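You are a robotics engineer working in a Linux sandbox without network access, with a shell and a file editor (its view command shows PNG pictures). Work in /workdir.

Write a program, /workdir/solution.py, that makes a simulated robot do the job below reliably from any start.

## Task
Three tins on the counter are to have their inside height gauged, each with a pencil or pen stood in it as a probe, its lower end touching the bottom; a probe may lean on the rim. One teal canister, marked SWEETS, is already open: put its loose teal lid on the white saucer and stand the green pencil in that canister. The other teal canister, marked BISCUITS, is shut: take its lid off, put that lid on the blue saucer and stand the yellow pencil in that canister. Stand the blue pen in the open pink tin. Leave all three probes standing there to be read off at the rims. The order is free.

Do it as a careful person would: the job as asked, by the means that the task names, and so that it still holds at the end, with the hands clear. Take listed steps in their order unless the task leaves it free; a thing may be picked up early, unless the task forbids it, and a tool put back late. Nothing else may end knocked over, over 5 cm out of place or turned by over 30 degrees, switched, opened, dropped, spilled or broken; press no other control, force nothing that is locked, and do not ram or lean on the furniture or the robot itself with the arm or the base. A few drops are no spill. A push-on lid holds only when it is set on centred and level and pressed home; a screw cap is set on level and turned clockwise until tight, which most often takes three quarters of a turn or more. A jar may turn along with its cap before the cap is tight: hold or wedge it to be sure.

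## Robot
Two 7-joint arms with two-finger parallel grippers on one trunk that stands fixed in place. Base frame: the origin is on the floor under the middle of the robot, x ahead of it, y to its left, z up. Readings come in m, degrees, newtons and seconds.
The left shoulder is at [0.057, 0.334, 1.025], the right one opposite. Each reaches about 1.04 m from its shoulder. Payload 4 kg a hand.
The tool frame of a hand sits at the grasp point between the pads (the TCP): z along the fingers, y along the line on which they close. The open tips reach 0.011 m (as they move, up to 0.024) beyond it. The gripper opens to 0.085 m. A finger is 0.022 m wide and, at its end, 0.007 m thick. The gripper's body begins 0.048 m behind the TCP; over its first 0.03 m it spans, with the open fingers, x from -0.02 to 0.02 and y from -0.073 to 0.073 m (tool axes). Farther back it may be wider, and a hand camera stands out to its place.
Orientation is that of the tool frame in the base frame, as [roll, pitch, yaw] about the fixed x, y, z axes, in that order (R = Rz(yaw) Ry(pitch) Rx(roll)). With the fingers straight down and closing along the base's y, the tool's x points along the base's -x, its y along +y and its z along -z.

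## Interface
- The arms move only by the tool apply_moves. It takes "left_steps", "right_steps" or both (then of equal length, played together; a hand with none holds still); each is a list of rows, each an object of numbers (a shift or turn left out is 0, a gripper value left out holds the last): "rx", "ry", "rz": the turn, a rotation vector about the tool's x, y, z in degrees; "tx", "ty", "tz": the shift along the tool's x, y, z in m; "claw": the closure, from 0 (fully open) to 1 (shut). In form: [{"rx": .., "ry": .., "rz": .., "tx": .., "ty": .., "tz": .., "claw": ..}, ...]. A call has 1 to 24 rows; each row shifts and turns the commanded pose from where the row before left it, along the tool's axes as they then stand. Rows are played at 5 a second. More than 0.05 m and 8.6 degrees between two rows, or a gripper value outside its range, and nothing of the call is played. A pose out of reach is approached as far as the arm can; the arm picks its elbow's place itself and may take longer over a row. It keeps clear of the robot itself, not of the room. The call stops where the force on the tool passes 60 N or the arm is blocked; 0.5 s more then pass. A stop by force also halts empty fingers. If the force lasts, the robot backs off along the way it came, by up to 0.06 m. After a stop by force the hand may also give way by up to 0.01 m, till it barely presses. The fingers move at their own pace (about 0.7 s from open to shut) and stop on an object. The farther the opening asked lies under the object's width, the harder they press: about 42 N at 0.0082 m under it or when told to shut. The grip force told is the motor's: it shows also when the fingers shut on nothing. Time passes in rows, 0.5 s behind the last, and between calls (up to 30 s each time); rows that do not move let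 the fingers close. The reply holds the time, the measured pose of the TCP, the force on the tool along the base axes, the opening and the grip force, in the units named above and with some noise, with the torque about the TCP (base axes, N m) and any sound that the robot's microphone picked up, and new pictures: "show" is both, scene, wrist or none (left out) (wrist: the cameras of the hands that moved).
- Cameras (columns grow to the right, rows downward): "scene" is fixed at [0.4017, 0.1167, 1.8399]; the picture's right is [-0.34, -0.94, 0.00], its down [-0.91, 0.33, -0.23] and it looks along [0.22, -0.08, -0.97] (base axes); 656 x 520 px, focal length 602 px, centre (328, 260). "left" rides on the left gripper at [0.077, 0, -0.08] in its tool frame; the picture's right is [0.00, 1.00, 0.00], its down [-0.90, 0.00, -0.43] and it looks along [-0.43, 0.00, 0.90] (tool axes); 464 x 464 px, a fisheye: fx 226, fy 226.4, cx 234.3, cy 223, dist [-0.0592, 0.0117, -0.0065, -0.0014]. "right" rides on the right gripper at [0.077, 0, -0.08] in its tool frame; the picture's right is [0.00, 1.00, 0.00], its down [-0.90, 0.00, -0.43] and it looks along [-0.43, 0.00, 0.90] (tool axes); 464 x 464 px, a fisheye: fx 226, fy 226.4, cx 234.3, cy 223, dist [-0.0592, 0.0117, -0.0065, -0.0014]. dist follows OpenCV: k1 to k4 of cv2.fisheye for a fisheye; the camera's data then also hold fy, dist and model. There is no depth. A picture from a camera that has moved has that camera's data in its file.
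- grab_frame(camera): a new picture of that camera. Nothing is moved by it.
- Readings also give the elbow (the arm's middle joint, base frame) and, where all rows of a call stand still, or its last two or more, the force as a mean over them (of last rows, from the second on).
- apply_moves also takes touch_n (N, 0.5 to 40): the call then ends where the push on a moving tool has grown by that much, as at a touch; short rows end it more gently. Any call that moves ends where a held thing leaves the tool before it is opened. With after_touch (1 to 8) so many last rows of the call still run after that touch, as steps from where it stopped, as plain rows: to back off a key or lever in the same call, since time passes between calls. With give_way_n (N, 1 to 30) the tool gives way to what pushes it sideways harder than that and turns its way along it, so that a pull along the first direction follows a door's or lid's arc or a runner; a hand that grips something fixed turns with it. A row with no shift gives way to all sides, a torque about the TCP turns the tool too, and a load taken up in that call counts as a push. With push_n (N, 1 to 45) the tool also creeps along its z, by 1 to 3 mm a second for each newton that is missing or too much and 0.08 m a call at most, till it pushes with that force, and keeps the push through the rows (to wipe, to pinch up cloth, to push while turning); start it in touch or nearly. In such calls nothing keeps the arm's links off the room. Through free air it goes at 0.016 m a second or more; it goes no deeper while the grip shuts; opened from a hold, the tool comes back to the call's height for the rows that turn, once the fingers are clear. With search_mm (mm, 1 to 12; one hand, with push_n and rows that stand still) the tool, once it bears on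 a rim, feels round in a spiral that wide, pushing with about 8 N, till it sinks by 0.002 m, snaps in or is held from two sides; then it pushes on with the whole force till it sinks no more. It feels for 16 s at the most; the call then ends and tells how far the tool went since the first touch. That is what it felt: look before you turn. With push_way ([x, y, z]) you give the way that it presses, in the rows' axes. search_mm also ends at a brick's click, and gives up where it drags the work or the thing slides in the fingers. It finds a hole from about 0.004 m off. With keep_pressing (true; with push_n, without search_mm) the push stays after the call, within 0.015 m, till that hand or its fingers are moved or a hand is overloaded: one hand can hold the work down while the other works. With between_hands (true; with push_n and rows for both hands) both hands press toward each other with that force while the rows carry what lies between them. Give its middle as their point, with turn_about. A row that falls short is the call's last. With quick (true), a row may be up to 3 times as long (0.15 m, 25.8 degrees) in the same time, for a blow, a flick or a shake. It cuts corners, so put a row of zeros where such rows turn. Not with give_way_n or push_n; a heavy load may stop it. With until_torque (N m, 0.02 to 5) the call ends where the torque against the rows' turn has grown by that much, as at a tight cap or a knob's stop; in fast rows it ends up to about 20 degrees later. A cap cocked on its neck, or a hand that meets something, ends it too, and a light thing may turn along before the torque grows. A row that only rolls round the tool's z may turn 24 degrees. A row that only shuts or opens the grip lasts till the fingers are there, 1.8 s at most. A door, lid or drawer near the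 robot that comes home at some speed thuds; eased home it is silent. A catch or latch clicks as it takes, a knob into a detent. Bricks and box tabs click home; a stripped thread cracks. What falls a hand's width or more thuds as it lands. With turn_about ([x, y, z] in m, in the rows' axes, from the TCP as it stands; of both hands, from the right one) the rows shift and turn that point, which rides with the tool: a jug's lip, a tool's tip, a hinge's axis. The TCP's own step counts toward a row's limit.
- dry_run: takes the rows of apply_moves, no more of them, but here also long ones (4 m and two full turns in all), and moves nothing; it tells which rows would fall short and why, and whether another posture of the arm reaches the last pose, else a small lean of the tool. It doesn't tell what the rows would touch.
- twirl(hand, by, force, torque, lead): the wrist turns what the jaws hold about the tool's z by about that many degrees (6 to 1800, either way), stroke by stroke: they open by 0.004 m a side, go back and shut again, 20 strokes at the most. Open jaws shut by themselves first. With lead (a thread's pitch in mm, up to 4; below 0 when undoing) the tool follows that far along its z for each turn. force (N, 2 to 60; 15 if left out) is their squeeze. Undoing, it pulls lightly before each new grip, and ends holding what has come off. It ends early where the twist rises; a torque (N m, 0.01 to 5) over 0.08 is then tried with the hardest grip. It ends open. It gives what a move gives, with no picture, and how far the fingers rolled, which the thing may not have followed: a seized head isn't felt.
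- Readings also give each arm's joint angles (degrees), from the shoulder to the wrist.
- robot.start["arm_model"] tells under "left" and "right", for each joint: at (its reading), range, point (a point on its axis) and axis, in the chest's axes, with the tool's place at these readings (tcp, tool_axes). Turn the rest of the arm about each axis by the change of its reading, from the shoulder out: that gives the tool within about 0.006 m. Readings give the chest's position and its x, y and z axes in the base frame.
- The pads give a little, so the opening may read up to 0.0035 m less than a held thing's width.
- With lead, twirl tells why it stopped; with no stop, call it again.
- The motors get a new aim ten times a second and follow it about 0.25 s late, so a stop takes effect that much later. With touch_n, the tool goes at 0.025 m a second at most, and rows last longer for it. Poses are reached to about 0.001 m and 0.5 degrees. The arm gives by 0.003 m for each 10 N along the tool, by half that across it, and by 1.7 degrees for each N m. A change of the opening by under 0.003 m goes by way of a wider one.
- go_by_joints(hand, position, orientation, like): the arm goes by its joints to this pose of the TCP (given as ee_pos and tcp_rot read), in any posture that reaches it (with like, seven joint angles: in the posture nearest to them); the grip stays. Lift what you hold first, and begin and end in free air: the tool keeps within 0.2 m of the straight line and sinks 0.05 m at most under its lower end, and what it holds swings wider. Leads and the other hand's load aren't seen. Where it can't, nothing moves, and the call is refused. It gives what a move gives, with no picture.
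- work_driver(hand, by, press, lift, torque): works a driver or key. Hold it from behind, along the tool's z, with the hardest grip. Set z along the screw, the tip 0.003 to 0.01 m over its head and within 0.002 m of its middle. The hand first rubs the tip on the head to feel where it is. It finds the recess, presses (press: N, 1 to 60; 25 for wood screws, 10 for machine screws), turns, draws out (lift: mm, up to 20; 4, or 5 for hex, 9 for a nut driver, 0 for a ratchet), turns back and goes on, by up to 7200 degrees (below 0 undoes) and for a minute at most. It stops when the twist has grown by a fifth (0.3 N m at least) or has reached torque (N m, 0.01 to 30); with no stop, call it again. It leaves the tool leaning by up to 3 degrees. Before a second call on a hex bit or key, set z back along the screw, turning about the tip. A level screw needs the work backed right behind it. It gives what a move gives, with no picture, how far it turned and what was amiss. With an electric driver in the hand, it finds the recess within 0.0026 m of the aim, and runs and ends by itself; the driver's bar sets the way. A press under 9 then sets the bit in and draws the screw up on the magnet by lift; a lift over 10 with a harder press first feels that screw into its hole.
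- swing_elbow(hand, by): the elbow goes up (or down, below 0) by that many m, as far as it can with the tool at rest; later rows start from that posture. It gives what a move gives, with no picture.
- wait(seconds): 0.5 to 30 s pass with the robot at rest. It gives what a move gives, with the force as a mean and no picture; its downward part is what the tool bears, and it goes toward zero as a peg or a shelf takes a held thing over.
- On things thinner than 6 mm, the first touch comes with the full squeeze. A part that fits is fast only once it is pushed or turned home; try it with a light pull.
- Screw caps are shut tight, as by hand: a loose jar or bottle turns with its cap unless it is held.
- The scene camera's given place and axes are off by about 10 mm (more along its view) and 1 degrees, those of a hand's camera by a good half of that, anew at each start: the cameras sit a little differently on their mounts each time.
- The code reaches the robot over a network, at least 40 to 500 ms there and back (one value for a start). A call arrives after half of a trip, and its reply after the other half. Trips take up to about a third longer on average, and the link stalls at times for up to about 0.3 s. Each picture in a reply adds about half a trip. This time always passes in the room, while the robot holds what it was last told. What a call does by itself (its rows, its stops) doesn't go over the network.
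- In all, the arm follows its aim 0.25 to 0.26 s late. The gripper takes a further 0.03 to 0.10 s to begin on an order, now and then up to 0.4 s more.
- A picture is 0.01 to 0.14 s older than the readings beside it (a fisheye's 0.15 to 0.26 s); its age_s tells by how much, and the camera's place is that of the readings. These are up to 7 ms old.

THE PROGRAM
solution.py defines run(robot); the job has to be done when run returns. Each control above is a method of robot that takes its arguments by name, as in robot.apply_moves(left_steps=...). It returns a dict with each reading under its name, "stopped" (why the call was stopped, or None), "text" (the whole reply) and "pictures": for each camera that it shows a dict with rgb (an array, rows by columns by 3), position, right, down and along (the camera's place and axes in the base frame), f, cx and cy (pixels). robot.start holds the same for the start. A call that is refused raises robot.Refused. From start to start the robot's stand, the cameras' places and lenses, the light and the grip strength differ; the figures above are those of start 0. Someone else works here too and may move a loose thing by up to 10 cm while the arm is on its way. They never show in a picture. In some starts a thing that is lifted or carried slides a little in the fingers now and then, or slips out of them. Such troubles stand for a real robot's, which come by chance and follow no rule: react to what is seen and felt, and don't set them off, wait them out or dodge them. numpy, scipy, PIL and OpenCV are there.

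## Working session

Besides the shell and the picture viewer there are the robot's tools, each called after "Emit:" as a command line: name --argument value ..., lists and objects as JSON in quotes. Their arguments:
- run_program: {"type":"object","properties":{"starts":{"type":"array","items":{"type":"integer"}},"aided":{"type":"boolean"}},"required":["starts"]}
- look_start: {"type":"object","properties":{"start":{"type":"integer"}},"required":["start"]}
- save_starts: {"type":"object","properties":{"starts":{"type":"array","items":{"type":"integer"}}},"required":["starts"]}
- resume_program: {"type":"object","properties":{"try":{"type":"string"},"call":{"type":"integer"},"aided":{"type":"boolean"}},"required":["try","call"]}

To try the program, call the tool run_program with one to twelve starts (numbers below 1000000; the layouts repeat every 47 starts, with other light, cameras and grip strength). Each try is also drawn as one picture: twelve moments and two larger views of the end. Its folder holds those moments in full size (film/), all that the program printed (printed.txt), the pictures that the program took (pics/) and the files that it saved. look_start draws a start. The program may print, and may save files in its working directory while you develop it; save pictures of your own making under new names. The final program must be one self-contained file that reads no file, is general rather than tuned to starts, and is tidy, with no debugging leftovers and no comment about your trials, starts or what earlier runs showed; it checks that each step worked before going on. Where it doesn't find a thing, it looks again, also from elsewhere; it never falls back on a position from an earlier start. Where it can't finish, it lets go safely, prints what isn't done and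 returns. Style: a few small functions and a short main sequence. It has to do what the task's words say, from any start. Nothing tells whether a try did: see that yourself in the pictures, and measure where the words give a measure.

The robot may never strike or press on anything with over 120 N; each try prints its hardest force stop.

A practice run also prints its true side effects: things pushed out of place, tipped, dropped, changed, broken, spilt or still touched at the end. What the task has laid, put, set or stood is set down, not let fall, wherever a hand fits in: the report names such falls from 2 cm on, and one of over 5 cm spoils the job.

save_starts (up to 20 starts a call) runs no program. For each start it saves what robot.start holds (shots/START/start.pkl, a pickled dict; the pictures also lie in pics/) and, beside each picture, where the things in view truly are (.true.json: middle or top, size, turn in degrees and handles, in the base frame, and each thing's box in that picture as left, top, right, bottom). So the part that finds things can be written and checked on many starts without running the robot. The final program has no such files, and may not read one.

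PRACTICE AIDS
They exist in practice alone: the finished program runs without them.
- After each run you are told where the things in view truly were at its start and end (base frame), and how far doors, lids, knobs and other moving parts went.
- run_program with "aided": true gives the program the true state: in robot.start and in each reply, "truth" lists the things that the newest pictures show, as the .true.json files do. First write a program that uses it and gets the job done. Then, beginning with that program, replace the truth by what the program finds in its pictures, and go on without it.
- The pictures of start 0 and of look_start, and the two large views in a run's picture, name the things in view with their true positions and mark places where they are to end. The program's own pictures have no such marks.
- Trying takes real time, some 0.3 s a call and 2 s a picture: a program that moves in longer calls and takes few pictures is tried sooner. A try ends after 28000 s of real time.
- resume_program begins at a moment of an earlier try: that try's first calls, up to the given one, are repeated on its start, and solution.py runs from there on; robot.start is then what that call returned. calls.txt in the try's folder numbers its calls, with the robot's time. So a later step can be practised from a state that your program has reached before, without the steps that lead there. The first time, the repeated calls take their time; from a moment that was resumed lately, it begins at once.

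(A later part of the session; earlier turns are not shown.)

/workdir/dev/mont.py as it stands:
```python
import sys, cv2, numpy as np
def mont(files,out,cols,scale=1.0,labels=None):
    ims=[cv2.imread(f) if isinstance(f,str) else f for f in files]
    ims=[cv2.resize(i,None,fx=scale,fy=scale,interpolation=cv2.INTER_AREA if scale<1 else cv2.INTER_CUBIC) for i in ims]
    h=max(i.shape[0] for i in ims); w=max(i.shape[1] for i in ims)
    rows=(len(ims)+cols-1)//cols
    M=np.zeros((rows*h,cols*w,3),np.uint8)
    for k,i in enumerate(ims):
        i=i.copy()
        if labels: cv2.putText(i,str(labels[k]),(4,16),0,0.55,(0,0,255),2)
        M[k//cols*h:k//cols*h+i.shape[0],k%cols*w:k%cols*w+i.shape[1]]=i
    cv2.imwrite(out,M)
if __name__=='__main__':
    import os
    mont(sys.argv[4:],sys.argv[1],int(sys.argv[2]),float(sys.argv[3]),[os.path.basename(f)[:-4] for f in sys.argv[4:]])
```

View /workdir/dev/m0.png

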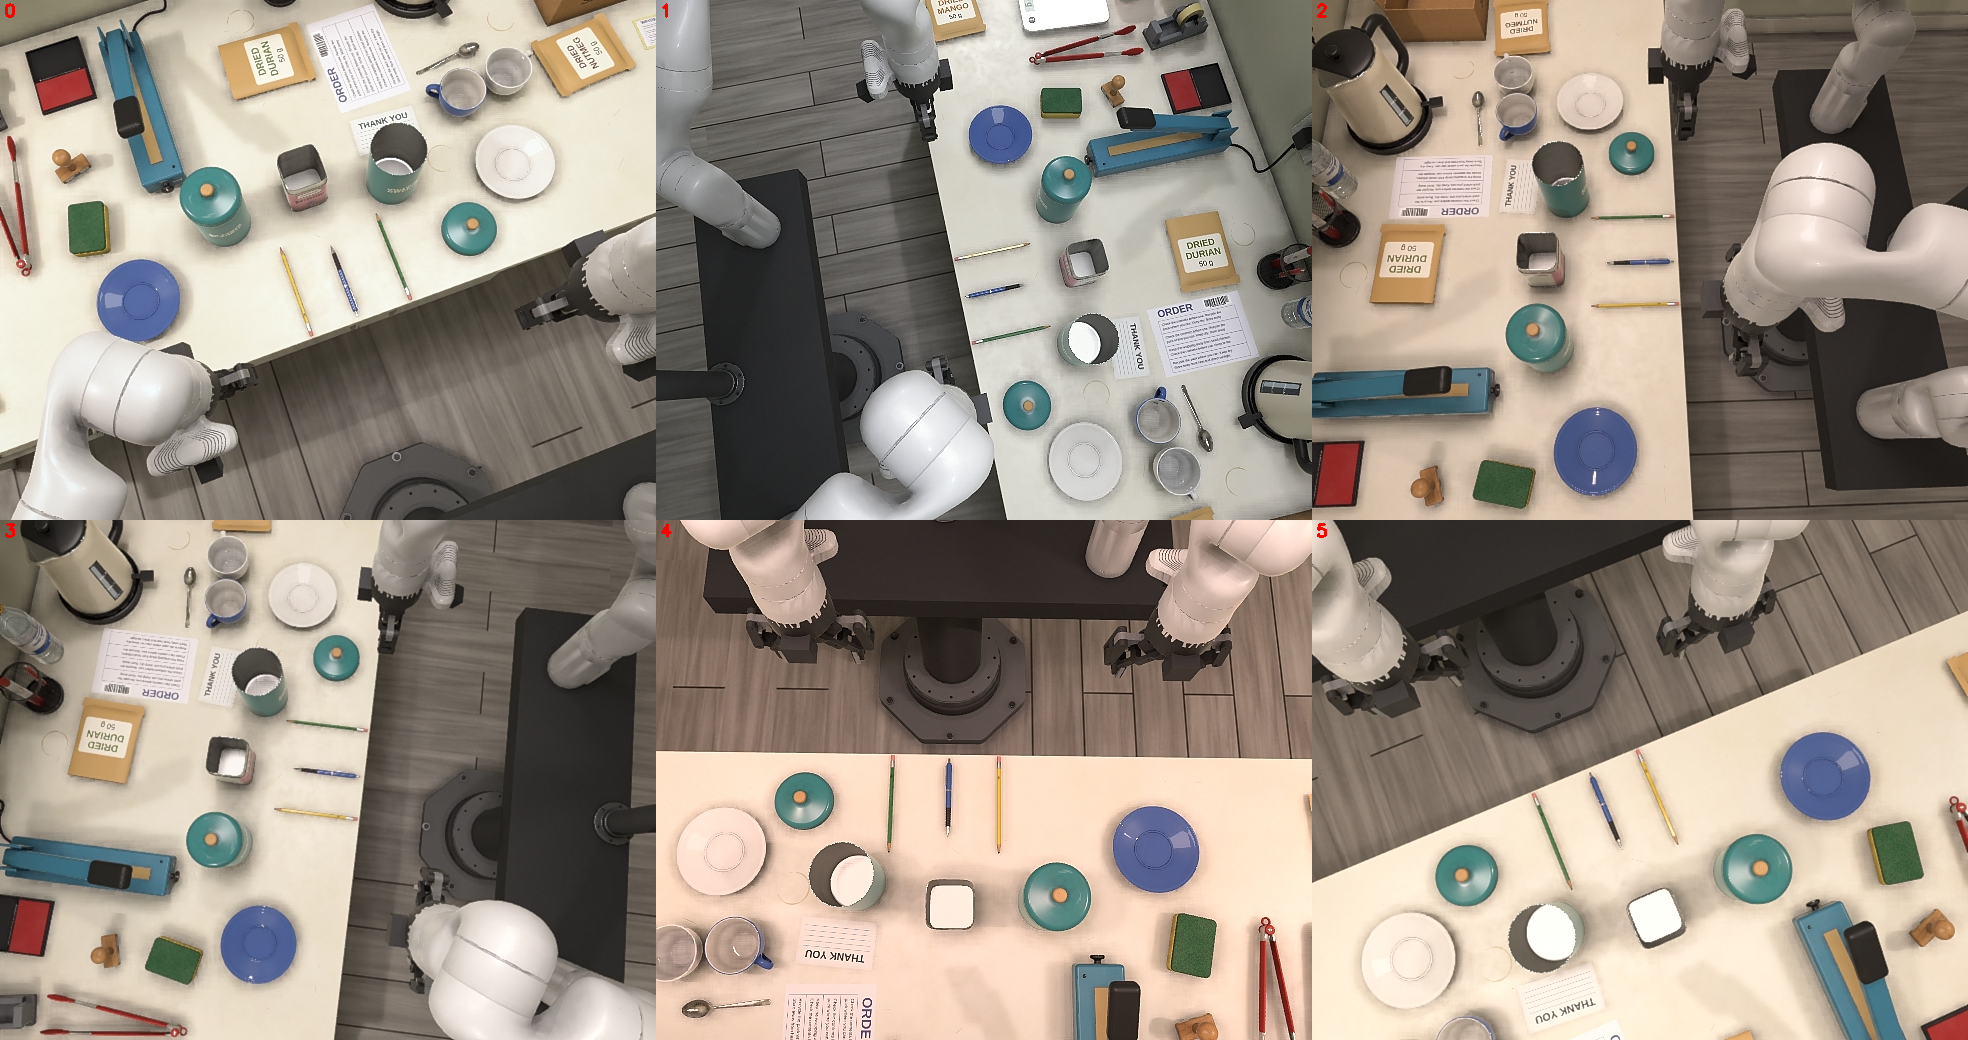

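View /workdir/dev/m6.png

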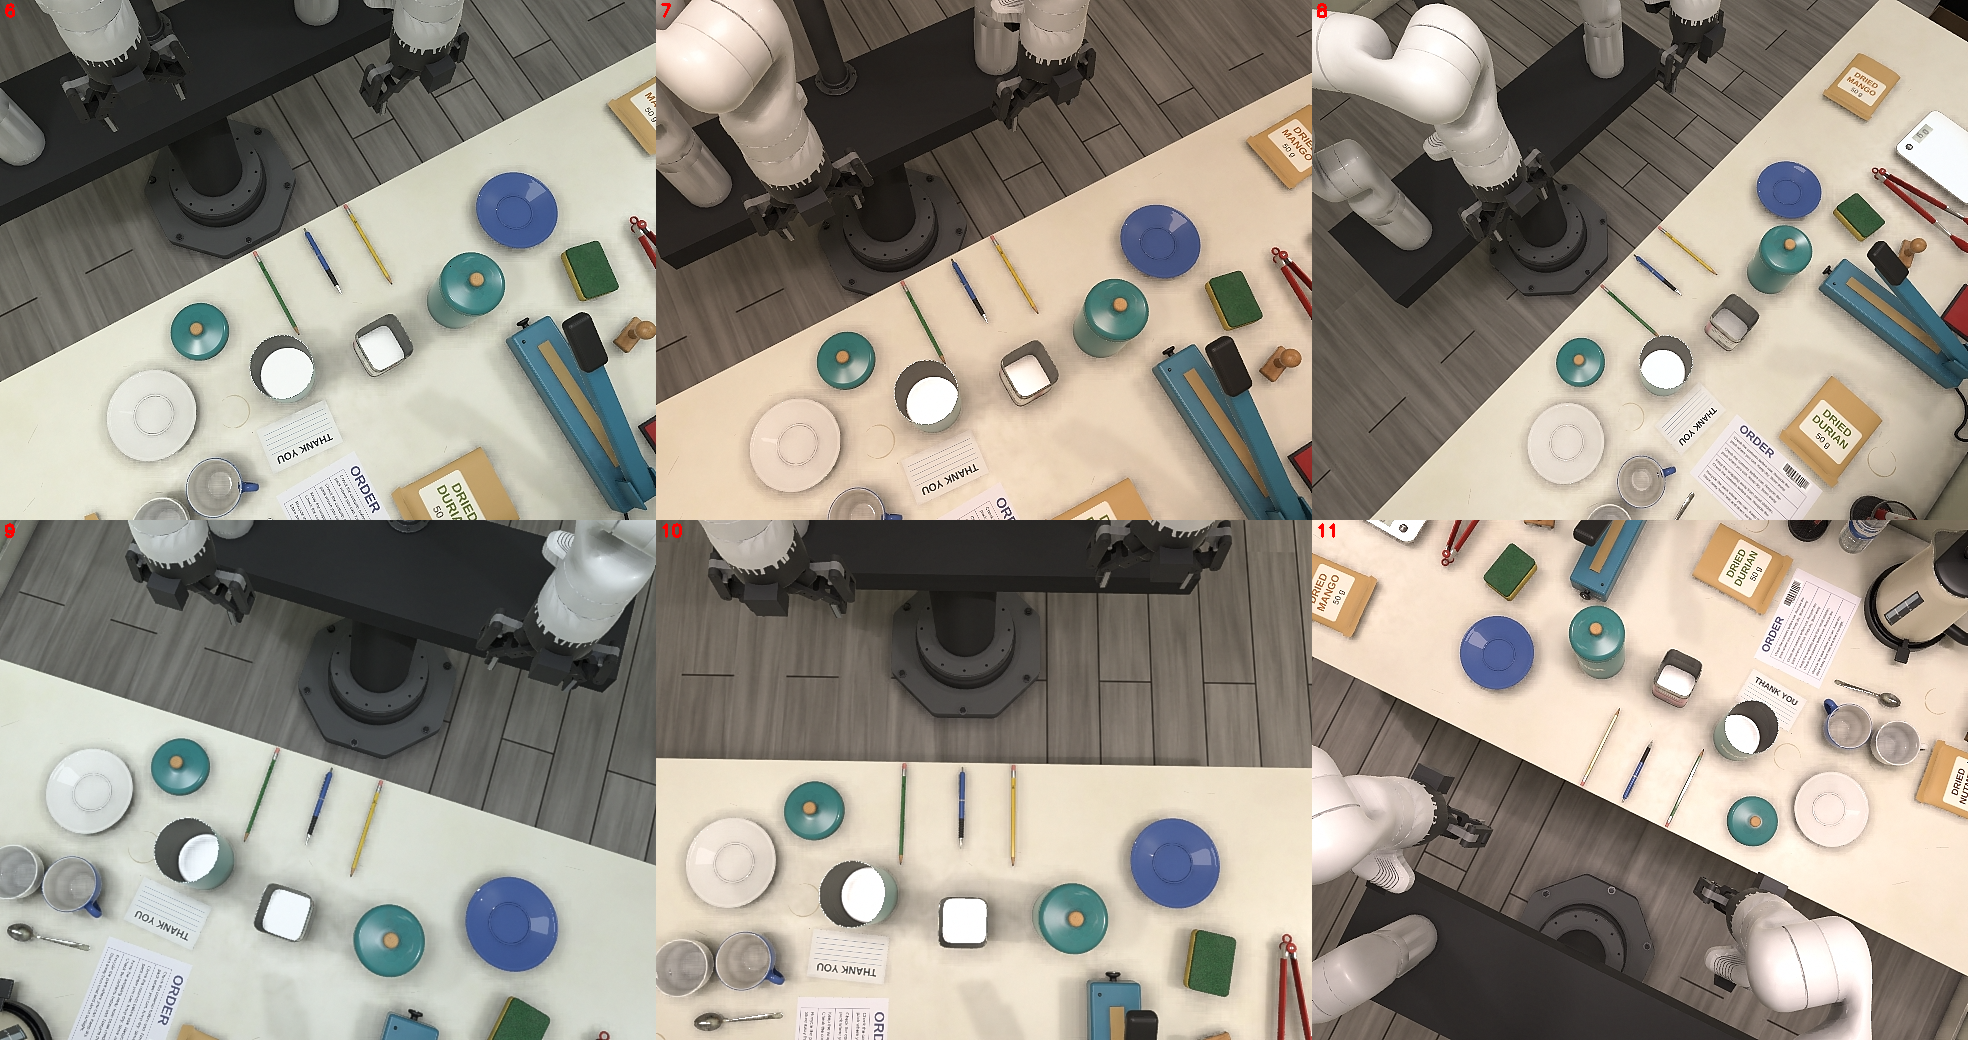

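```bash
cd /workdir; python3 - <<'E'
import json,pickle
for i in range(36):
    d=json.load(open(f'shots/{i}/pics/000_scene.true.json'))
    s=pickle.load(open(f'shots/{i}/start.pkl','rb'))
    o=[]
    for t in d['things']:
        if t['name'] in('canister','pencil','pen','lid','tea tin') : o.append((t['name'][:4],t['centre'][:2],t['yaw']))
    p=s['pictures']
    print(i,p['scene']['f'],p['scene']['rgb'].shape,p['left']['f'],p['left']['rgb'].shape,o[:4])
E
python3 - <<'E'
import sys; sys.path.insert(0,'/workdir/dev')
from mont import mont
import cv2
mont([f'/workdir/shots/{i}/pics/000_{c}.png' for i in (0,4,9) for c in ('left','right')],'/workdir/dev/w.png',3,1.4)
im=cv2.imread('/workdir/shots/0/pics/000_scene.png')[110:350,80:570]
cv2.imwrite('/workdir/dev/z.png',cv2.resize(im,None,fx=3.6,fy=3.6,interpolation=cv2.INTER_CUBIC))
E
```

```text
0 602.3 (520, 656, 3) 226.0 (464, 464, 3) [('cani', [0.79, 0.19], -90.0), ('penc', [0.62, 0.11], 0.0), ('penc', [0.62, -0.08], 0.0), ('pen', [0.61, 0.02], 0.0)]
1 500.9 (520, 656, 3) 226.0 (464, 464, 3) [('cani', [0.74, 0.24], -90.0), ('penc', [0.57, 0.16], 0.0), ('penc', [0.57, -0.03], 0.0), ('pen', [0.56, 0.07], 0.0)]
2 530.3 (520, 656, 3) 226.0 (464, 464, 3) [('cani', [0.69, 0.19], -90.0), ('penc', [0.52, 0.11], 0.0), ('penc', [0.52, -0.08], 0.0), ('pen', [0.51, 0.02], 0.0)]
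3 527.0 (520, 656, 3) 226.0 (464, 464, 3) [('cani', [0.74, 0.14], -90.0), ('penc', [0.57, 0.06], 0.0), ('penc', [0.57, -0.13], 0.0), ('pen', [0.56, -0.03], 0.0)]
4 628.6 (520, 656, 3) 226.0 (464, 464, 3) [('cani', [0.74, 0.19], -90.0), ('penc', [0.57, 0.11], 0.0), ('penc', [0.57, -0.08], 0.0), ('pen', [0.56, 0.02], 0.0)]
5 657.7 (520, 656, 3) 226.0 (464, 464, 3) [('cani', [0.79, 0.19], -90.0), ('penc', [0.62, 0.11], 0.0), ('penc', [0.62, -0.08], 0.0), ('pen', [0.61, 0.02], 0.0)]
6 599.3 (520, 656, 3) 226.0 (464, 464, 3) [('cani', [0.74, 0.24], -90.0), ('penc', [0.57, 0.16], 0.0), ('penc', [0.57, -0.03], 0.0), ('pen', [0.56, 0.07], 0.0)]
7 598.3 (520, 656, 3) 226.0 (464, 464, 3) [('cani', [0.69, 0.19], -90.0), ('penc', [0.52, 0.11], 0.0), ('penc', [0.52, -0.08], 0.0), ('pen', [0.51, 0.02], 0.0)]
8 499.4 (520, 656, 3) 226.0 (464, 464, 3) [('cani', [0.74, 0.14], -90.0), ('penc', [0.57, 0.06], 0.0), ('penc', [0.57, -0.13], 0.0), ('pen', [0.56, -0.03], 0.0)]
9 637.7 (520, 656, 3) 226.0 (464, 464, 3) [('cani', [0.74, 0.19], -90.0), ('penc', [0.57, 0.11], 0.0), ('penc', [0.57, -0.08], 0.0), ('pen', [0.56, 0.02], 0.0)]
10 628.1 (520, 656, 3) 226.0 (464, 464, 3) [('cani', [0.79, 0.19], -90.0), ('penc', [0.62, 0.11], 0.0), ('penc', [0.62, -0.08], 0.0), ('pen', [0.61, 0.02], 0.0)]
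11 554.3 (520, 656, 3) 226.0 (464, 464, 3) [('cani', [0.74, 0.24], -90.0), ('penc', [0.57, 0.16], 0.0), ('penc', [0.57, -0.03], 0.0), ('pen', [0.56, 0.07], 0.0)]
12 637.0 (520, 656, 3) 226.0 (464, 464, 3) [('cani', [0.69, 0.19], -90.0), ('penc', [0.52, 0.11], 0.0), ('penc', [0.52, -0.08], 0.0), ('pen', [0.51, 0.02], 0.0)]
13 622.1 (520, 656, 3) 226.0 (464, 464, 3) [('cani', [0.74, 0.14], -90.0), ('penc', [0.57, 0.06], 0.0), ('penc', [0.57, -0.13], 0.0), ('pen', [0.56, -0.03], 0.0)]
14 704.3 (520, 656, 3) 226.0 (464, 464, 3) [('cani', [0.74, 0.19], -90.0), ('penc', [0.57, 0.11], 0.0), ('penc', [0.57, -0.08], 0.0), ('pen', [0.56, 0.02], 0.0)]
15 648.4 (520, 656, 3) 226.0 (464, 464, 3) [('cani', [0.79, 0.19], -90.0), ('penc', [0.62, 0.11], 0.0), ('penc', [0.62, -0.08], 0.0), ('pen', [0.61, 0.02], 0.0)]
16 609.8 (520, 656, 3) 226.0 (464, 464, 3) [('cani', [0.74, 0.24], -90.0), ('penc', [0.57, 0.16], 0.0), ('penc', [0.57, -0.03], 0.0), ('pen', [0.56, 0.07], 0.0)]
17 654.1 (520, 656, 3) 226.0 (464, 464, 3) [('cani', [0.69, 0.19], -90.0), ('penc', [0.52, 0.11], 0.0), ('penc', [0.52, -0.08], 0.0), ('pen', [0.51, 0.02], 0.0)]
18 482.4 (520, 656, 3) 226.0 (464, 464, 3) [('cani', [0.74, 0.14], -90.0), ('penc', [0.57, 0.06], 0.0), ('penc', [0.57, -0.13], 0.0), ('pen', [0.56, -0.03], 0.0)]
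19 474.7 (520, 656, 3) 226.0 (464, 464, 3) [('cani', [0.74, 0.19], -90.0), ('penc', [0.57, 0.11], 0.0), ('penc', [0.57, -0.08], 0.0), ('pen', [0.56, 0.02], 0.0)]
20 572.7 (520, 656, 3) 226.0 (464, 464, 3) [('cani', [0.79, 0.19], -90.0), ('penc', [0.62, 0.11], 0.0), ('penc', [0.62, -0.08], 0.0), ('pen', [0.61, 0.02], 0.0)]
21 576.1 (520, 656, 3) 226.0 (464, 464, 3) [('cani', [0.74, 0.24], -90.0), ('penc', [0.57, 0.16], 0.0), ('penc', [0.57, -0.03], 0.0), ('pen', [0.56, 0.07], 0.0)]
22 573.5 (520, 656, 3) 226.0 (464, 464, 3) [('cani', [0.69, 0.19], -90.0), ('penc', [0.52, 0.11], 0.0), ('penc', [0.52, -0.08], 0.0), ('pen', [0.51, 0.02], 0.0)]
23 498.6 (520, 656, 3) 226.0 (464, 464, 3) [('cani', [0.74, 0.14], -90.0), ('penc', [0.57, 0.06], 0.0), ('penc', [0.57, -0.13], 0.0), ('pen', [0.56, -0.03], 0.0)]
24 699.1 (520, 656, 3) 226.0 (464, 464, 3) [('cani', [0.74, 0.19], -90.0), ('penc', [0.57, 0.11], 0.0), ('penc', [0.57, -0.08], 0.0), ('pen', [0.56, 0.02], 0.0)]
25 680.4 (520, 656, 3) 226.0 (464, 464, 3) [('cani', [0.79, 0.19], -90.0), ('penc', [0.62, 0.11], 0.0), ('penc', [0.62, -0.08], 0.0), ('pen', [0.61, 0.02], 0.0)]
26 714.3 (520, 656, 3) 226.0 (464, 464, 3) [('cani', [0.74, 0.24], -90.0), ('penc', [0.57, 0.16], 0.0), ('penc', [0.57, -0.03], 0.0), ('pen', [0.56, 0.07], 0.0)]
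27 564.0 (520, 656, 3) 226.0 (464, 464, 3) [('cani', [0.69, 0.19], -90.0), ('penc', [0.52, 0.11], 0.0), ('penc', [0.52, -0.08], 0.0), ('pen', [0.51, 0.02], 0.0)]
28 501.7 (520, 656, 3) 226.0 (464, 464, 3) [('cani', [0.74, 0.14], -90.0), ('penc', [0.57, 0.06], 0.0), ('penc', [0.57, -0.13], 0.0), ('pen', [0.56, -0.03], 0.0)]
29 527.9 (520, 656, 3) 226.0 (464, 464, 3) [('cani', [0.74, 0.19], -90.0), ('penc', [0.57, 0.11], 0.0), ('penc', [0.57, -0.08], 0.0), ('pen', [0.56, 0.02], 0.0)]
30 532.7 (520, 656, 3) 226.0 (464, 464, 3) [('cani', [0.79, 0.19], -90.0), ('penc', [0.62, 0.11], 0.0), ('penc', [0.62, -0.08], 0.0), ('pen', [0.61, 0.02], 0.0)]
31 506.3 (520, 656, 3) 226.0 (464, 464, 3) [('cani', [0.74, 0.24], -90.0), ('penc', [0.57, 0.16], 0.0), ('penc', [0.57, -0.03], 0.0), ('pen', [0.56, 0.07], 0.0)]
32 619.2 (520, 656, 3) 226.0 (464, 464, 3) [('cani', [0.69, 0.19], -90.0), ('penc', [0.52, 0.11], 0.0), ('penc', [0.52, -0.08], 0.0), ('pen', [0.51, 0.02], 0.0)]
33 622.3 (520, 656, 3) 226.0 (464, 464, 3) [('cani', [0.74, 0.14], -90.0), ('penc', [0.57, 0.06], 0.0), ('penc', [0.57, -0.13], 0.0), ('pen', [0.56, -0.03], 0.0)]
34 518.2 (520, 656, 3) 226.0 (464, 464, 3) [('cani', [0.74, 0.19], -90.0), ('penc', [0.57, 0.11], 0.0), ('penc', [0.57, -0.08], 0.0), ('pen', [0.56, 0.02], 0.0)]
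35 491.1 (520, 656, 3) 226.0 (464, 464, 3) [('cani', [0.74, 0.24], -90.0), ('penc', [0.57, 0.16], 0.0), ('penc', [0.57, -0.03], 0.0), ('pen', [0.56, 0.07], 0.0)]
```

View /workdir/dev/z.png

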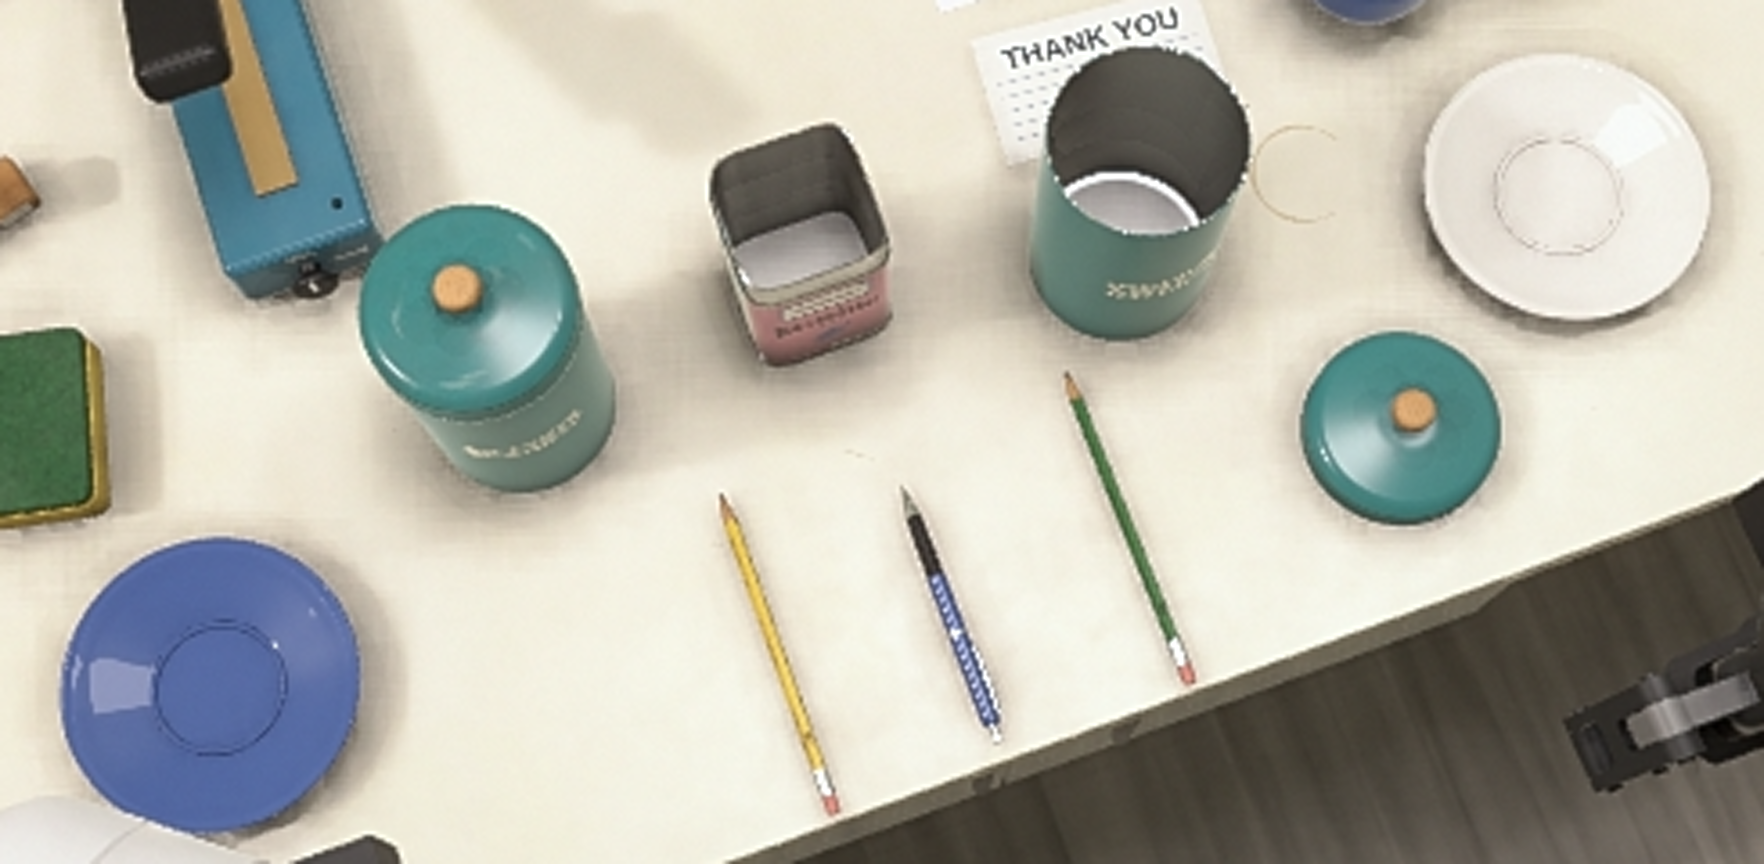

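View /workdir/dev/w.png

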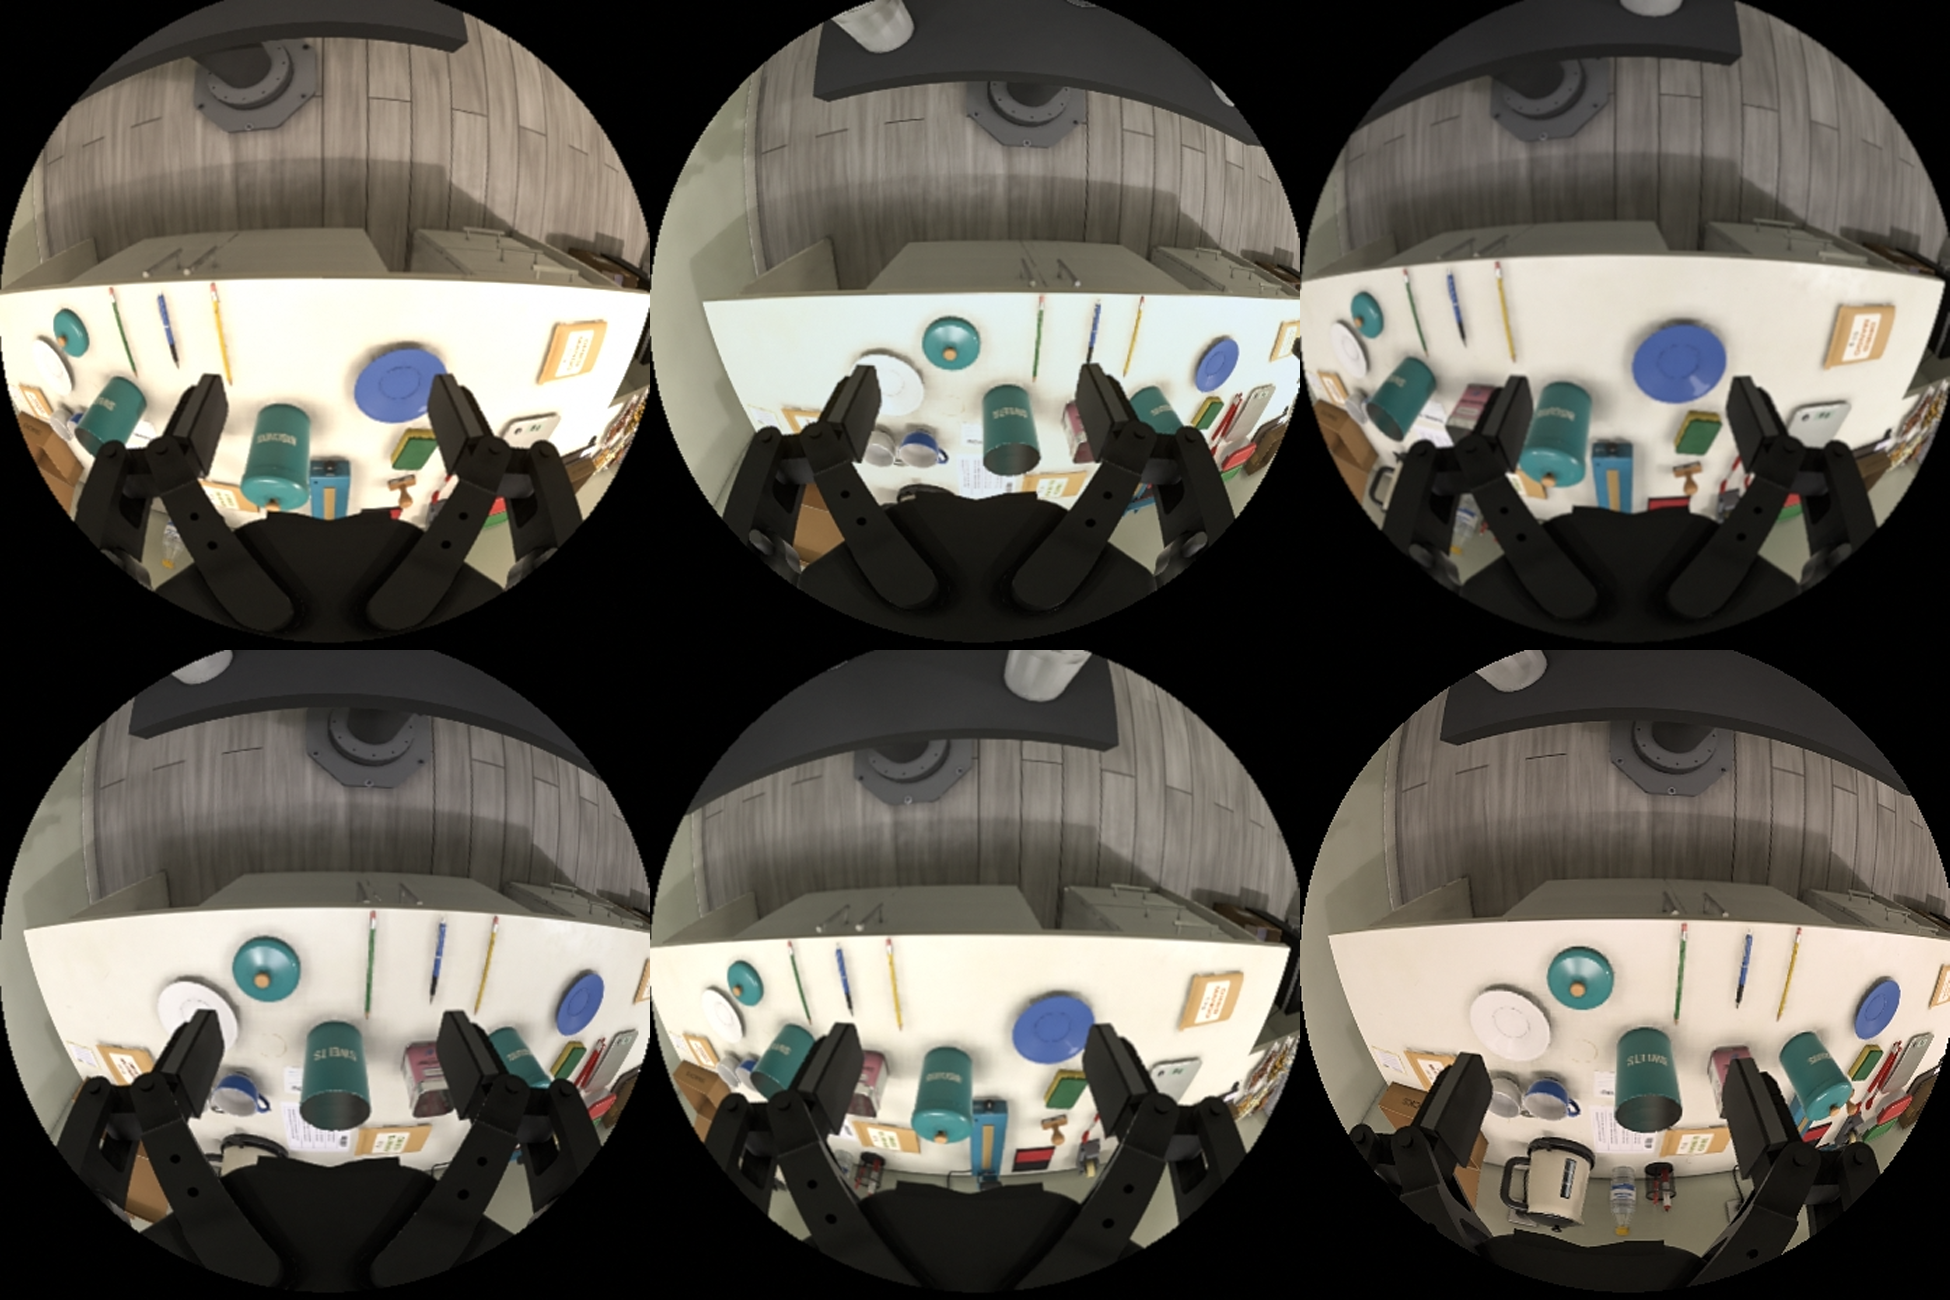

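```bash
cd /workdir; python3 - <<'E'
import pickle,numpy as np
from scipy.spatial.transform import Rotation as Ro
for i in range(12):
    s=pickle.load(open(f'shots/{i}/start.pkl','rb'))
    for h in('left','right'):
        R=Ro.from_euler('xyz',s[h+'_tcp_rot'],degrees=True).as_matrix();p=np.array(s[h+'_ee_pos']);c=s['pictures'][h]
        print(i,h,np.round(R.T@(c['position']-p),4),np.round(R.T@c['along'],3),np.round(R.T@c['right'],3),c['f'],c['fy'],c['cx'],c['cy'],c['dist'])
E
cat > solution.py <<'E'
import pickle
import numpy as np
from scipy.spatial.transform import Rotation as Ro

LOG=[]
def frame(heading, tilt, roll=0.0):
    h, t = np.radians([heading, tilt])
    z = np.array([np.sin(t)*np.cos(h), np.sin(t)*np.sin(h), -np.cos(t)])
    x = np.array([np.cos(t)*np.cos(h), np.cos(t)*np.sin(h), np.sin(t)])
    return np.column_stack([x, np.cross(z, x), z]) @ Ro.from_euler('z', roll, degrees=True).as_matrix()

class Hand:
    def __init__(s, robot, side):
        s.r, s.side, s.last = robot, side, robot.start
        s.sign = 1 if side=='left' else -1
    @property
    def p(s): return np.array(s.last[s.side+'_ee_pos'])
    @property
    def R(s): return Ro.from_euler('xyz', s.last[s.side+'_tcp_rot'], degrees=True).as_matrix()
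    def heading(s, p): return np.degrees(np.arctan2(p[1]-s.sign*0.334, p[0]-0.057))
    def rows(s, p1, R1, step=0.03):
        p0, R0 = s.p, s.R
        ax = np.cross(R0[:,2], R1[:,2]); n=np.linalg.norm(ax)
        swing = ax/max(n,1e-9)*np.arctan2(n, R0[:,2]@R1[:,2])
        tw = Ro.from_matrix((Ro.from_rotvec(swing).as_matrix()@R0).T@R1).as_rotvec(degrees=True)[2]
        j7 = s.last[s.side+'_joint angles'][6]
        if abs(j7+s.sign*tw)>215: tw -= 360*np.sign(tw)
        n = int(np.ceil(max(np.linalg.norm(p1-p0)/step, np.hypot(np.degrees(np.linalg.norm(swing)), tw)/7.5, 1)))
        out=[]; p,R=p0,R0
        for k in range(1,n+1):
            u=k/n
            q=p0+(p1-p0)*u; Q=Ro.from_rotvec(swing*u).as_matrix()@R0@Ro.from_euler('z',tw*u,degrees=True).as_matrix()
            out.append(dict(zip(('tx','ty','tz','rx','ry','rz'), map(float,[*(R.T@(q-p)), *Ro.from_matrix(R.T@Q).as_rotvec(degrees=True)]))))
            p,R=q,Q
        return out
    def play(s, rows, **kw):
        for i in range(0,len(rows),24):
            s.last = s.r.apply_moves(**{s.side+'_steps': rows[i:i+24]}, **kw)
            if s.last['stopped']: break
        L=s.last
        print(s.side, 't',L['t'], L[s.side+'_ee_pos'], L[s.side+'_tcp_rot'], 'F',L[s.side+'_force'],'w',L[s.side+'_width'],L[s.side+'_gripper_force'], 'J',L[s.side+'_joint angles'], L['stopped'])
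    def go(s, p, R=None, step=0.03, **kw):
        R = s.R if R is None else R
        s.play(s.rows(np.array(p), R, step), **kw)
        print('    err', np.round((s.p-p)*1000,1), round(np.degrees(Ro.from_matrix(s.R.T@R).magnitude()),2))
    def claw(s,c): s.play([{'claw':c}])
    def snap(s, tag, cam=None):
        r=s.r.grab_frame(camera=cam or s.side)
        LOG.append((tag,{k:v for k,v in r.items()}))
        return r

def lid(h, knob, saucer):
    R=frame(h.heading(knob),30)
    h.go(h.p+[0,0,0.02])
    print(h.r.dry_run(**{h.side+'_steps':h.rows(knob-R[:,2]*0.15,R)[:24]}))
    h.go(knob-R[:,2]*0.15+[0,0,0.05],R)
    r=h.snap('pre'); print(r.keys()); print(r['text']); print(r.get('truth'))
    h.claw(0.35)
    h.go(knob-R[:,2]*0.08,R); h.snap('near')
    h.go(knob-R[:,2]*0.013+[0,0,0.001],R,touch_n=5); h.snap('at')
    h.claw(1); h.snap('shut')
    h.go(h.p+[0,0,0.04],step=0.005); r=h.snap('lift'); print(r.get('truth'))
    d=saucer-knob; d[2]=0
    h.go(h.p+d); h.snap('over')
    h.go([*h.p[:2],0.87]); h.snap('over2')
    h.go([*h.p[:2],0.80],touch_n=3); print(h.last['text'])
    h.claw(0.4); r=h.snap('open'); print(r.get('truth'))
    h.go(h.p-R[:,2]*0.15); h.snap('after')

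def run(robot):
    print(robot.start.get('truth'))
    L,Rr=Hand(robot,'left'),Hand(robot,'right')
    try:
        lid(Rr,np.array([0.62,-0.23,0.799]),np.array([0.71,-0.36,0.766]))
        lid(L,np.array([0.79,0.19,0.935]),np.array([0.70,0.38,0.766]))
        print(robot.dry_run(left_steps=[{'tz':0.5}]))
        print(robot.dry_run(left_steps=[{'rz':300}]))
    finally:
        pickle.dump(LOG,open('log.pkl','wb'))
E
```

```text
0 left [ 0.0768 -0.0005 -0.0803] [-0.431  0.001  0.902] [ 0.     1.    -0.001] 226.0 226.4 234.3 223.0 [-0.0592  0.0117 -0.0065 -0.0014]
0 right [ 0.0763 -0.0004 -0.0798] [-0.43   0.     0.903] [-0.  1. -0.] 226.0 226.4 234.3 223.0 [-0.0592  0.0117 -0.0065 -0.0014]
1 left [ 0.0764 -0.0002 -0.0799] [-0.431  0.001  0.902] [ 0.     1.    -0.001] 226.0 226.4 234.3 223.0 [-0.0592  0.0117 -0.0065 -0.0014]
1 right [ 0.0762  0.     -0.0796] [-0.431  0.     0.902] [ 0.  1. -0.] 226.0 226.4 234.3 223.0 [-0.0592  0.0117 -0.0065 -0.0014]
2 left [ 0.0774 -0.0002 -0.08  ] [-0.43  -0.     0.903] [-0.  1.  0.] 226.0 226.4 234.3 223.0 [-0.0592  0.0117 -0.0065 -0.0014]
2 right [ 0.0775 -0.0008 -0.0794] [-0.43  -0.     0.903] [-0.001  1.     0.   ] 226.0 226.4 234.3 223.0 [-0.0592  0.0117 -0.0065 -0.0014]
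3 left [ 0.077   0.0009 -0.0801] [-0.43  -0.002  0.903] [0.    1.    0.002] 226.0 226.4 234.3 223.0 [-0.0592  0.0117 -0.0065 -0.0014]
3 right [ 0.0776  0.001  -0.0798] [-0.431 -0.002  0.902] [-0.     1.     0.002] 226.0 226.4 234.3 223.0 [-0.0592  0.0117 -0.0065 -0.0014]
4 left [ 0.0765  0.0003 -0.0801] [-0.432 -0.001  0.902] [-0.     1.     0.001] 226.0 226.4 234.3 223.0 [-0.0592  0.0117 -0.0065 -0.0014]
4 right [ 0.0764  0.0005 -0.0794] [-0.432 -0.001  0.902] [-0.001  1.     0.   ] 226.0 226.4 234.3 223.0 [-0.0592  0.0117 -0.0065 -0.0014]
5 left [ 0.0771  0.0005 -0.0803] [-0.431 -0.001  0.902] [-0.001  1.     0.   ] 226.0 226.4 234.3 223.0 [-0.0592  0.0117 -0.0065 -0.0014]
5 right [ 0.0771  0.0008 -0.0797] [-0.432 -0.001  0.902] [-0.001  1.     0.   ] 226.0 226.4 234.3 223.0 [-0.0592  0.0117 -0.0065 -0.0014]
6 left [ 0.0767 -0.     -0.0799] [-0.429 -0.     0.903] [0.001 1.    0.001] 226.0 226.4 234.3 223.0 [-0.0592  0.0117 -0.0065 -0.0014]
6 right [ 0.0762 -0.0003 -0.0798] [-0.43  -0.     0.903] [0.001 1.    0.001] 226.0 226.4 234.3 223.0 [-0.0592  0.0117 -0.0065 -0.0014]
7 left [ 0.0769 -0.0006 -0.0799] [-0.431 -0.     0.902] [-0.001  1.    -0.001] 226.0 226.4 234.3 223.0 [-0.0592  0.0117 -0.0065 -0.0014]
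7 right [ 0.0762 -0.0006 -0.0794] [-0.431 -0.     0.903] [-0.001  1.    -0.   ] 226.0 226.4 234.3 223.0 [-0.0592  0.0117 -0.0065 -0.0014]
8 left [ 0.0773  0.0003 -0.0802] [-0.431 -0.     0.902] [-0.001  1.    -0.   ] 226.0 226.4 234.3 223.0 [-0.0592  0.0117 -0.0065 -0.0014]
8 right [ 0.0776 -0.0004 -0.0797] [-0.431  0.001  0.902] [-0.001  1.    -0.001] 226.0 226.4 234.3 223.0 [-0.0592  0.0117 -0.0065 -0.0014]
9 left [ 0.0769  0.0003 -0.0803] [-0.431 -0.001  0.902] [-0.001  1.     0.   ] 226.0 226.4 234.3 223.0 [-0.0592  0.0117 -0.0065 -0.0014]
9 right [ 0.0765  0.0006 -0.0794] [-0.431 -0.001  0.902] [-0.     1.     0.001] 226.0 226.4 234.3 223.0 [-0.0592  0.0117 -0.0065 -0.0014]
10 left [ 0.0776 -0.0001 -0.08  ] [-0.429  0.     0.903] [-0.001  1.    -0.   ] 226.0 226.4 234.3 223.0 [-0.0592  0.0117 -0.0065 -0.0014]
10 right [ 0.0777 -0.0006 -0.0796] [-0.429 -0.     0.903] [-0.001  1.    -0.   ] 226.0 226.4 234.3 223.0 [-0.0592  0.0117 -0.0065 -0.0014]
11 left [ 0.0772 -0.0004 -0.0801] [-0.432 -0.     0.902] [-0.001  1.    -0.   ] 226.0 226.4 234.3 223.0 [-0.0592  0.0117 -0.0065 -0.0014]
11 right [ 0.0775 -0.0005 -0.0795] [-0.432 -0.     0.902] [-0.001  1.    -0.   ] 226.0 226.4 234.3 223.0 [-0.0592  0.0117 -0.0065 -0.0014]
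```

Emit:
run_program --starts '[0]' --aided true

```text
start 0: the program ran to its end; ended at 52 s after 46 calls; force stops 0; side effects: none; picture: runs/003_start0/film.png
truly, at the start (base frame, m): canister middle [0.79, 0.19, 0.835], turned -90.0 degrees; pencil middle [0.62, 0.11, 0.764], turned 0.0 degrees; pencil middle [0.62, -0.08, 0.764], turned 0.0 degrees; jar top [0.76, -0.13, 0.764], turned -90.0 degrees; pen middle [0.61, 0.02, 0.765], turned 0.0 degrees; lid middle [0.62, -0.23, 0.782], turned -90.0 degrees; saucer top [0.71, -0.36, 0.766], turned -90.0 degrees; lid middle [0.79, 0.19, 0.918], turned -90.0 degrees; saucer top [0.7, 0.38, 0.766], turned -90.0 degrees; saucer middle [0.7, 0.38, 0.77], turned -90.0 degrees
truly, at the end (base frame, m): canister middle [0.791, 0.189, 0.835], turned -90.0 degrees; pencil middle [0.62, 0.11, 0.764], turned 0.0 degrees; jar top [0.791, 0.189, 0.764], turned -90.0 degrees; pencil middle [0.62, -0.08, 0.764], turned 0.0 degrees; jar top [0.76, -0.13, 0.764], turned -90.0 degrees; pen middle [0.61, 0.02, 0.765], turned 0.0 degrees; tea top [0.8, 0.03, 0.764], turned -90.0 degrees; lid middle [0.709, -0.357, 0.794], turned -90.0 degrees; saucer top [0.71, -0.36, 0.766], turned -90.0 degrees; lid middle [0.704, 0.376, 0.794], turned -90.0 degrees; saucer top [0.701, 0.379, 0.766], turned -90.0 degrees; saucer middle [0.71, -0.36, 0.77], turned -90.0 degrees; saucer middle [0.701, 0.379, 0.77], turned -90.0 degrees; teacup middle [0.87, -0.3, 0.791], turned 60.0 degrees; teacup middle [0.88, -0.42, 0.791], turned -70.0 degrees; sponge middle [0.86, 0.43, 0.776]
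truly, parts that move: sealer timer dial turns from 0 (shut) to 180 (open) degrees: 0 at the start, 0 to 0 on the way, 0 at the end; sealer arm turns from -24 (shut) to 0 (open) degrees: -24 at the start, -24 to -24 on the way, -24 at the end
792}], 'pictures': {}}
{'stopped': None, 'text': 'left hand would fall short: row 1 (row 1: joint 7 at its end (1 is at the shoulder); short by 0.0 m and 84.0 degrees; another posture of the arm reaches the last pose)', 'left hand would fall short': 'row 1 (row 1: joint 7 at its end (1 is at the shoulder); short by 0.0 m and 84.0 degrees; another posture of the arm reaches the last pose)', 'truth': [{'name': 'canister', 'centre': [0.791, 0.189, 0.835], 'size': [0.096, 0.096, 0.15], 'yaw': -90.0, 'tilt': 0, 'foot_top_z': [0.76, 0.91]}, {'name': 'pencil', 'centre': [0.62, 0.11, 0.764], 'size': [0.172, 0.008, 0.008], 'yaw': 0.0, 'tilt': 0, 'foot_top_z': [0.76, 0.768]}, {'name': 'jar', 'top': [0.791, 0.189, 0.764], 'size': [0.068, 0.068], 'yaw': -90.0}, {'name': 'pencil', 'centre': [0.62, -0.08, 0.764], 'size': [0.172, 0.008, 0.008], 'yaw': 0.0, 'tilt': 0, 'foot_top_z': [0.76, 0.768]}, {'name': 'jar', 'top': [0.76, -0.13, 0.764], 'size': [0.068, 0.068], 'yaw': -90.0}, {'name': 'pen', 'centre': [0.61, 0.02, 0.765], 'size': [0.142, 0.012, 0.01], 'yaw': 0.0, 'tilt': 0, 'foot_top_z': [0.76, 0.77]}, {'name': 'tea', 'top': [0.8, 0.03, 0.764], 'size': [0.051, 0.051], 'yaw': -90.0}, {'name': 'lid', 'centre': [0.709, -0.357, 0.794], 'size': [0.101, 0.101, 0.044], 'yaw': -90.0, 'tilt': 1, 'foot_top_z': [0.771, 0.818], 'handles': [[0.709, -0.357, 0.812]]}, {'name': 'saucer', 'top': [0.71, -0.36, 0.766], 'size': [0.07, 0.07], 'yaw': -90.0}, {'name': 'lid', 'centre': [0.704, 0.376, 0.794], 'size': [0.101, 0.101, 0.044], 'yaw': -90.0, 'tilt': 2, 'foot_top_z':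 [0.77, 0.819], 'handles': [[0.704, 0.376, 0.812]]}, {'name': 'saucer', 'top': [0.701, 0.379, 0.766], 'size': [0.07, 0.07], 'yaw': -90.0}, {'name': 'saucer', 'centre': [0.71, -0.36, 0.77], 'size': [0.15, 0.148, 0.02], 'yaw': -90.0, 'tilt': 0, 'foot_top_z': [0.76, 0.78]}, {'name': 'saucer', 'centre': [0.701, 0.379, 0.77], 'size': [0.15, 0.148, 0.02], 'yaw': -90.0, 'tilt': 0, 'foot_top_z': [0.76, 0.78]}, {'name': 'teacup', 'centre': [0.87, -0.3, 0.791], 'size': [0.112, 0.086, 0.062], 'yaw': 60.0, 'tilt': 0, 'foot_top_z': [0.76, 0.822], 'handles': [[0.896, -0.255, 0.8]]}, {'name': 'teacup', 'centre': [0.88, -0.42, 0.791], 'size': [0.112, 0.086, 0.062], 'yaw': -70.0, 'tilt': 0, 'foot_top_z': [0.76, 0.822], 'handles': [[0.898, -0.469, 0.8]]}, {'name': 'sponge', 'centre': [0.86, 0.43, 0.776], 'corners': [[0.91, 0.45, 0.763], [0.822, 0.468, 0.763], [0.81, 0.41, 0.763], [0.898, 0.391, 0.789]], 'top_z': 0.792}], 'pictures': {}}
```

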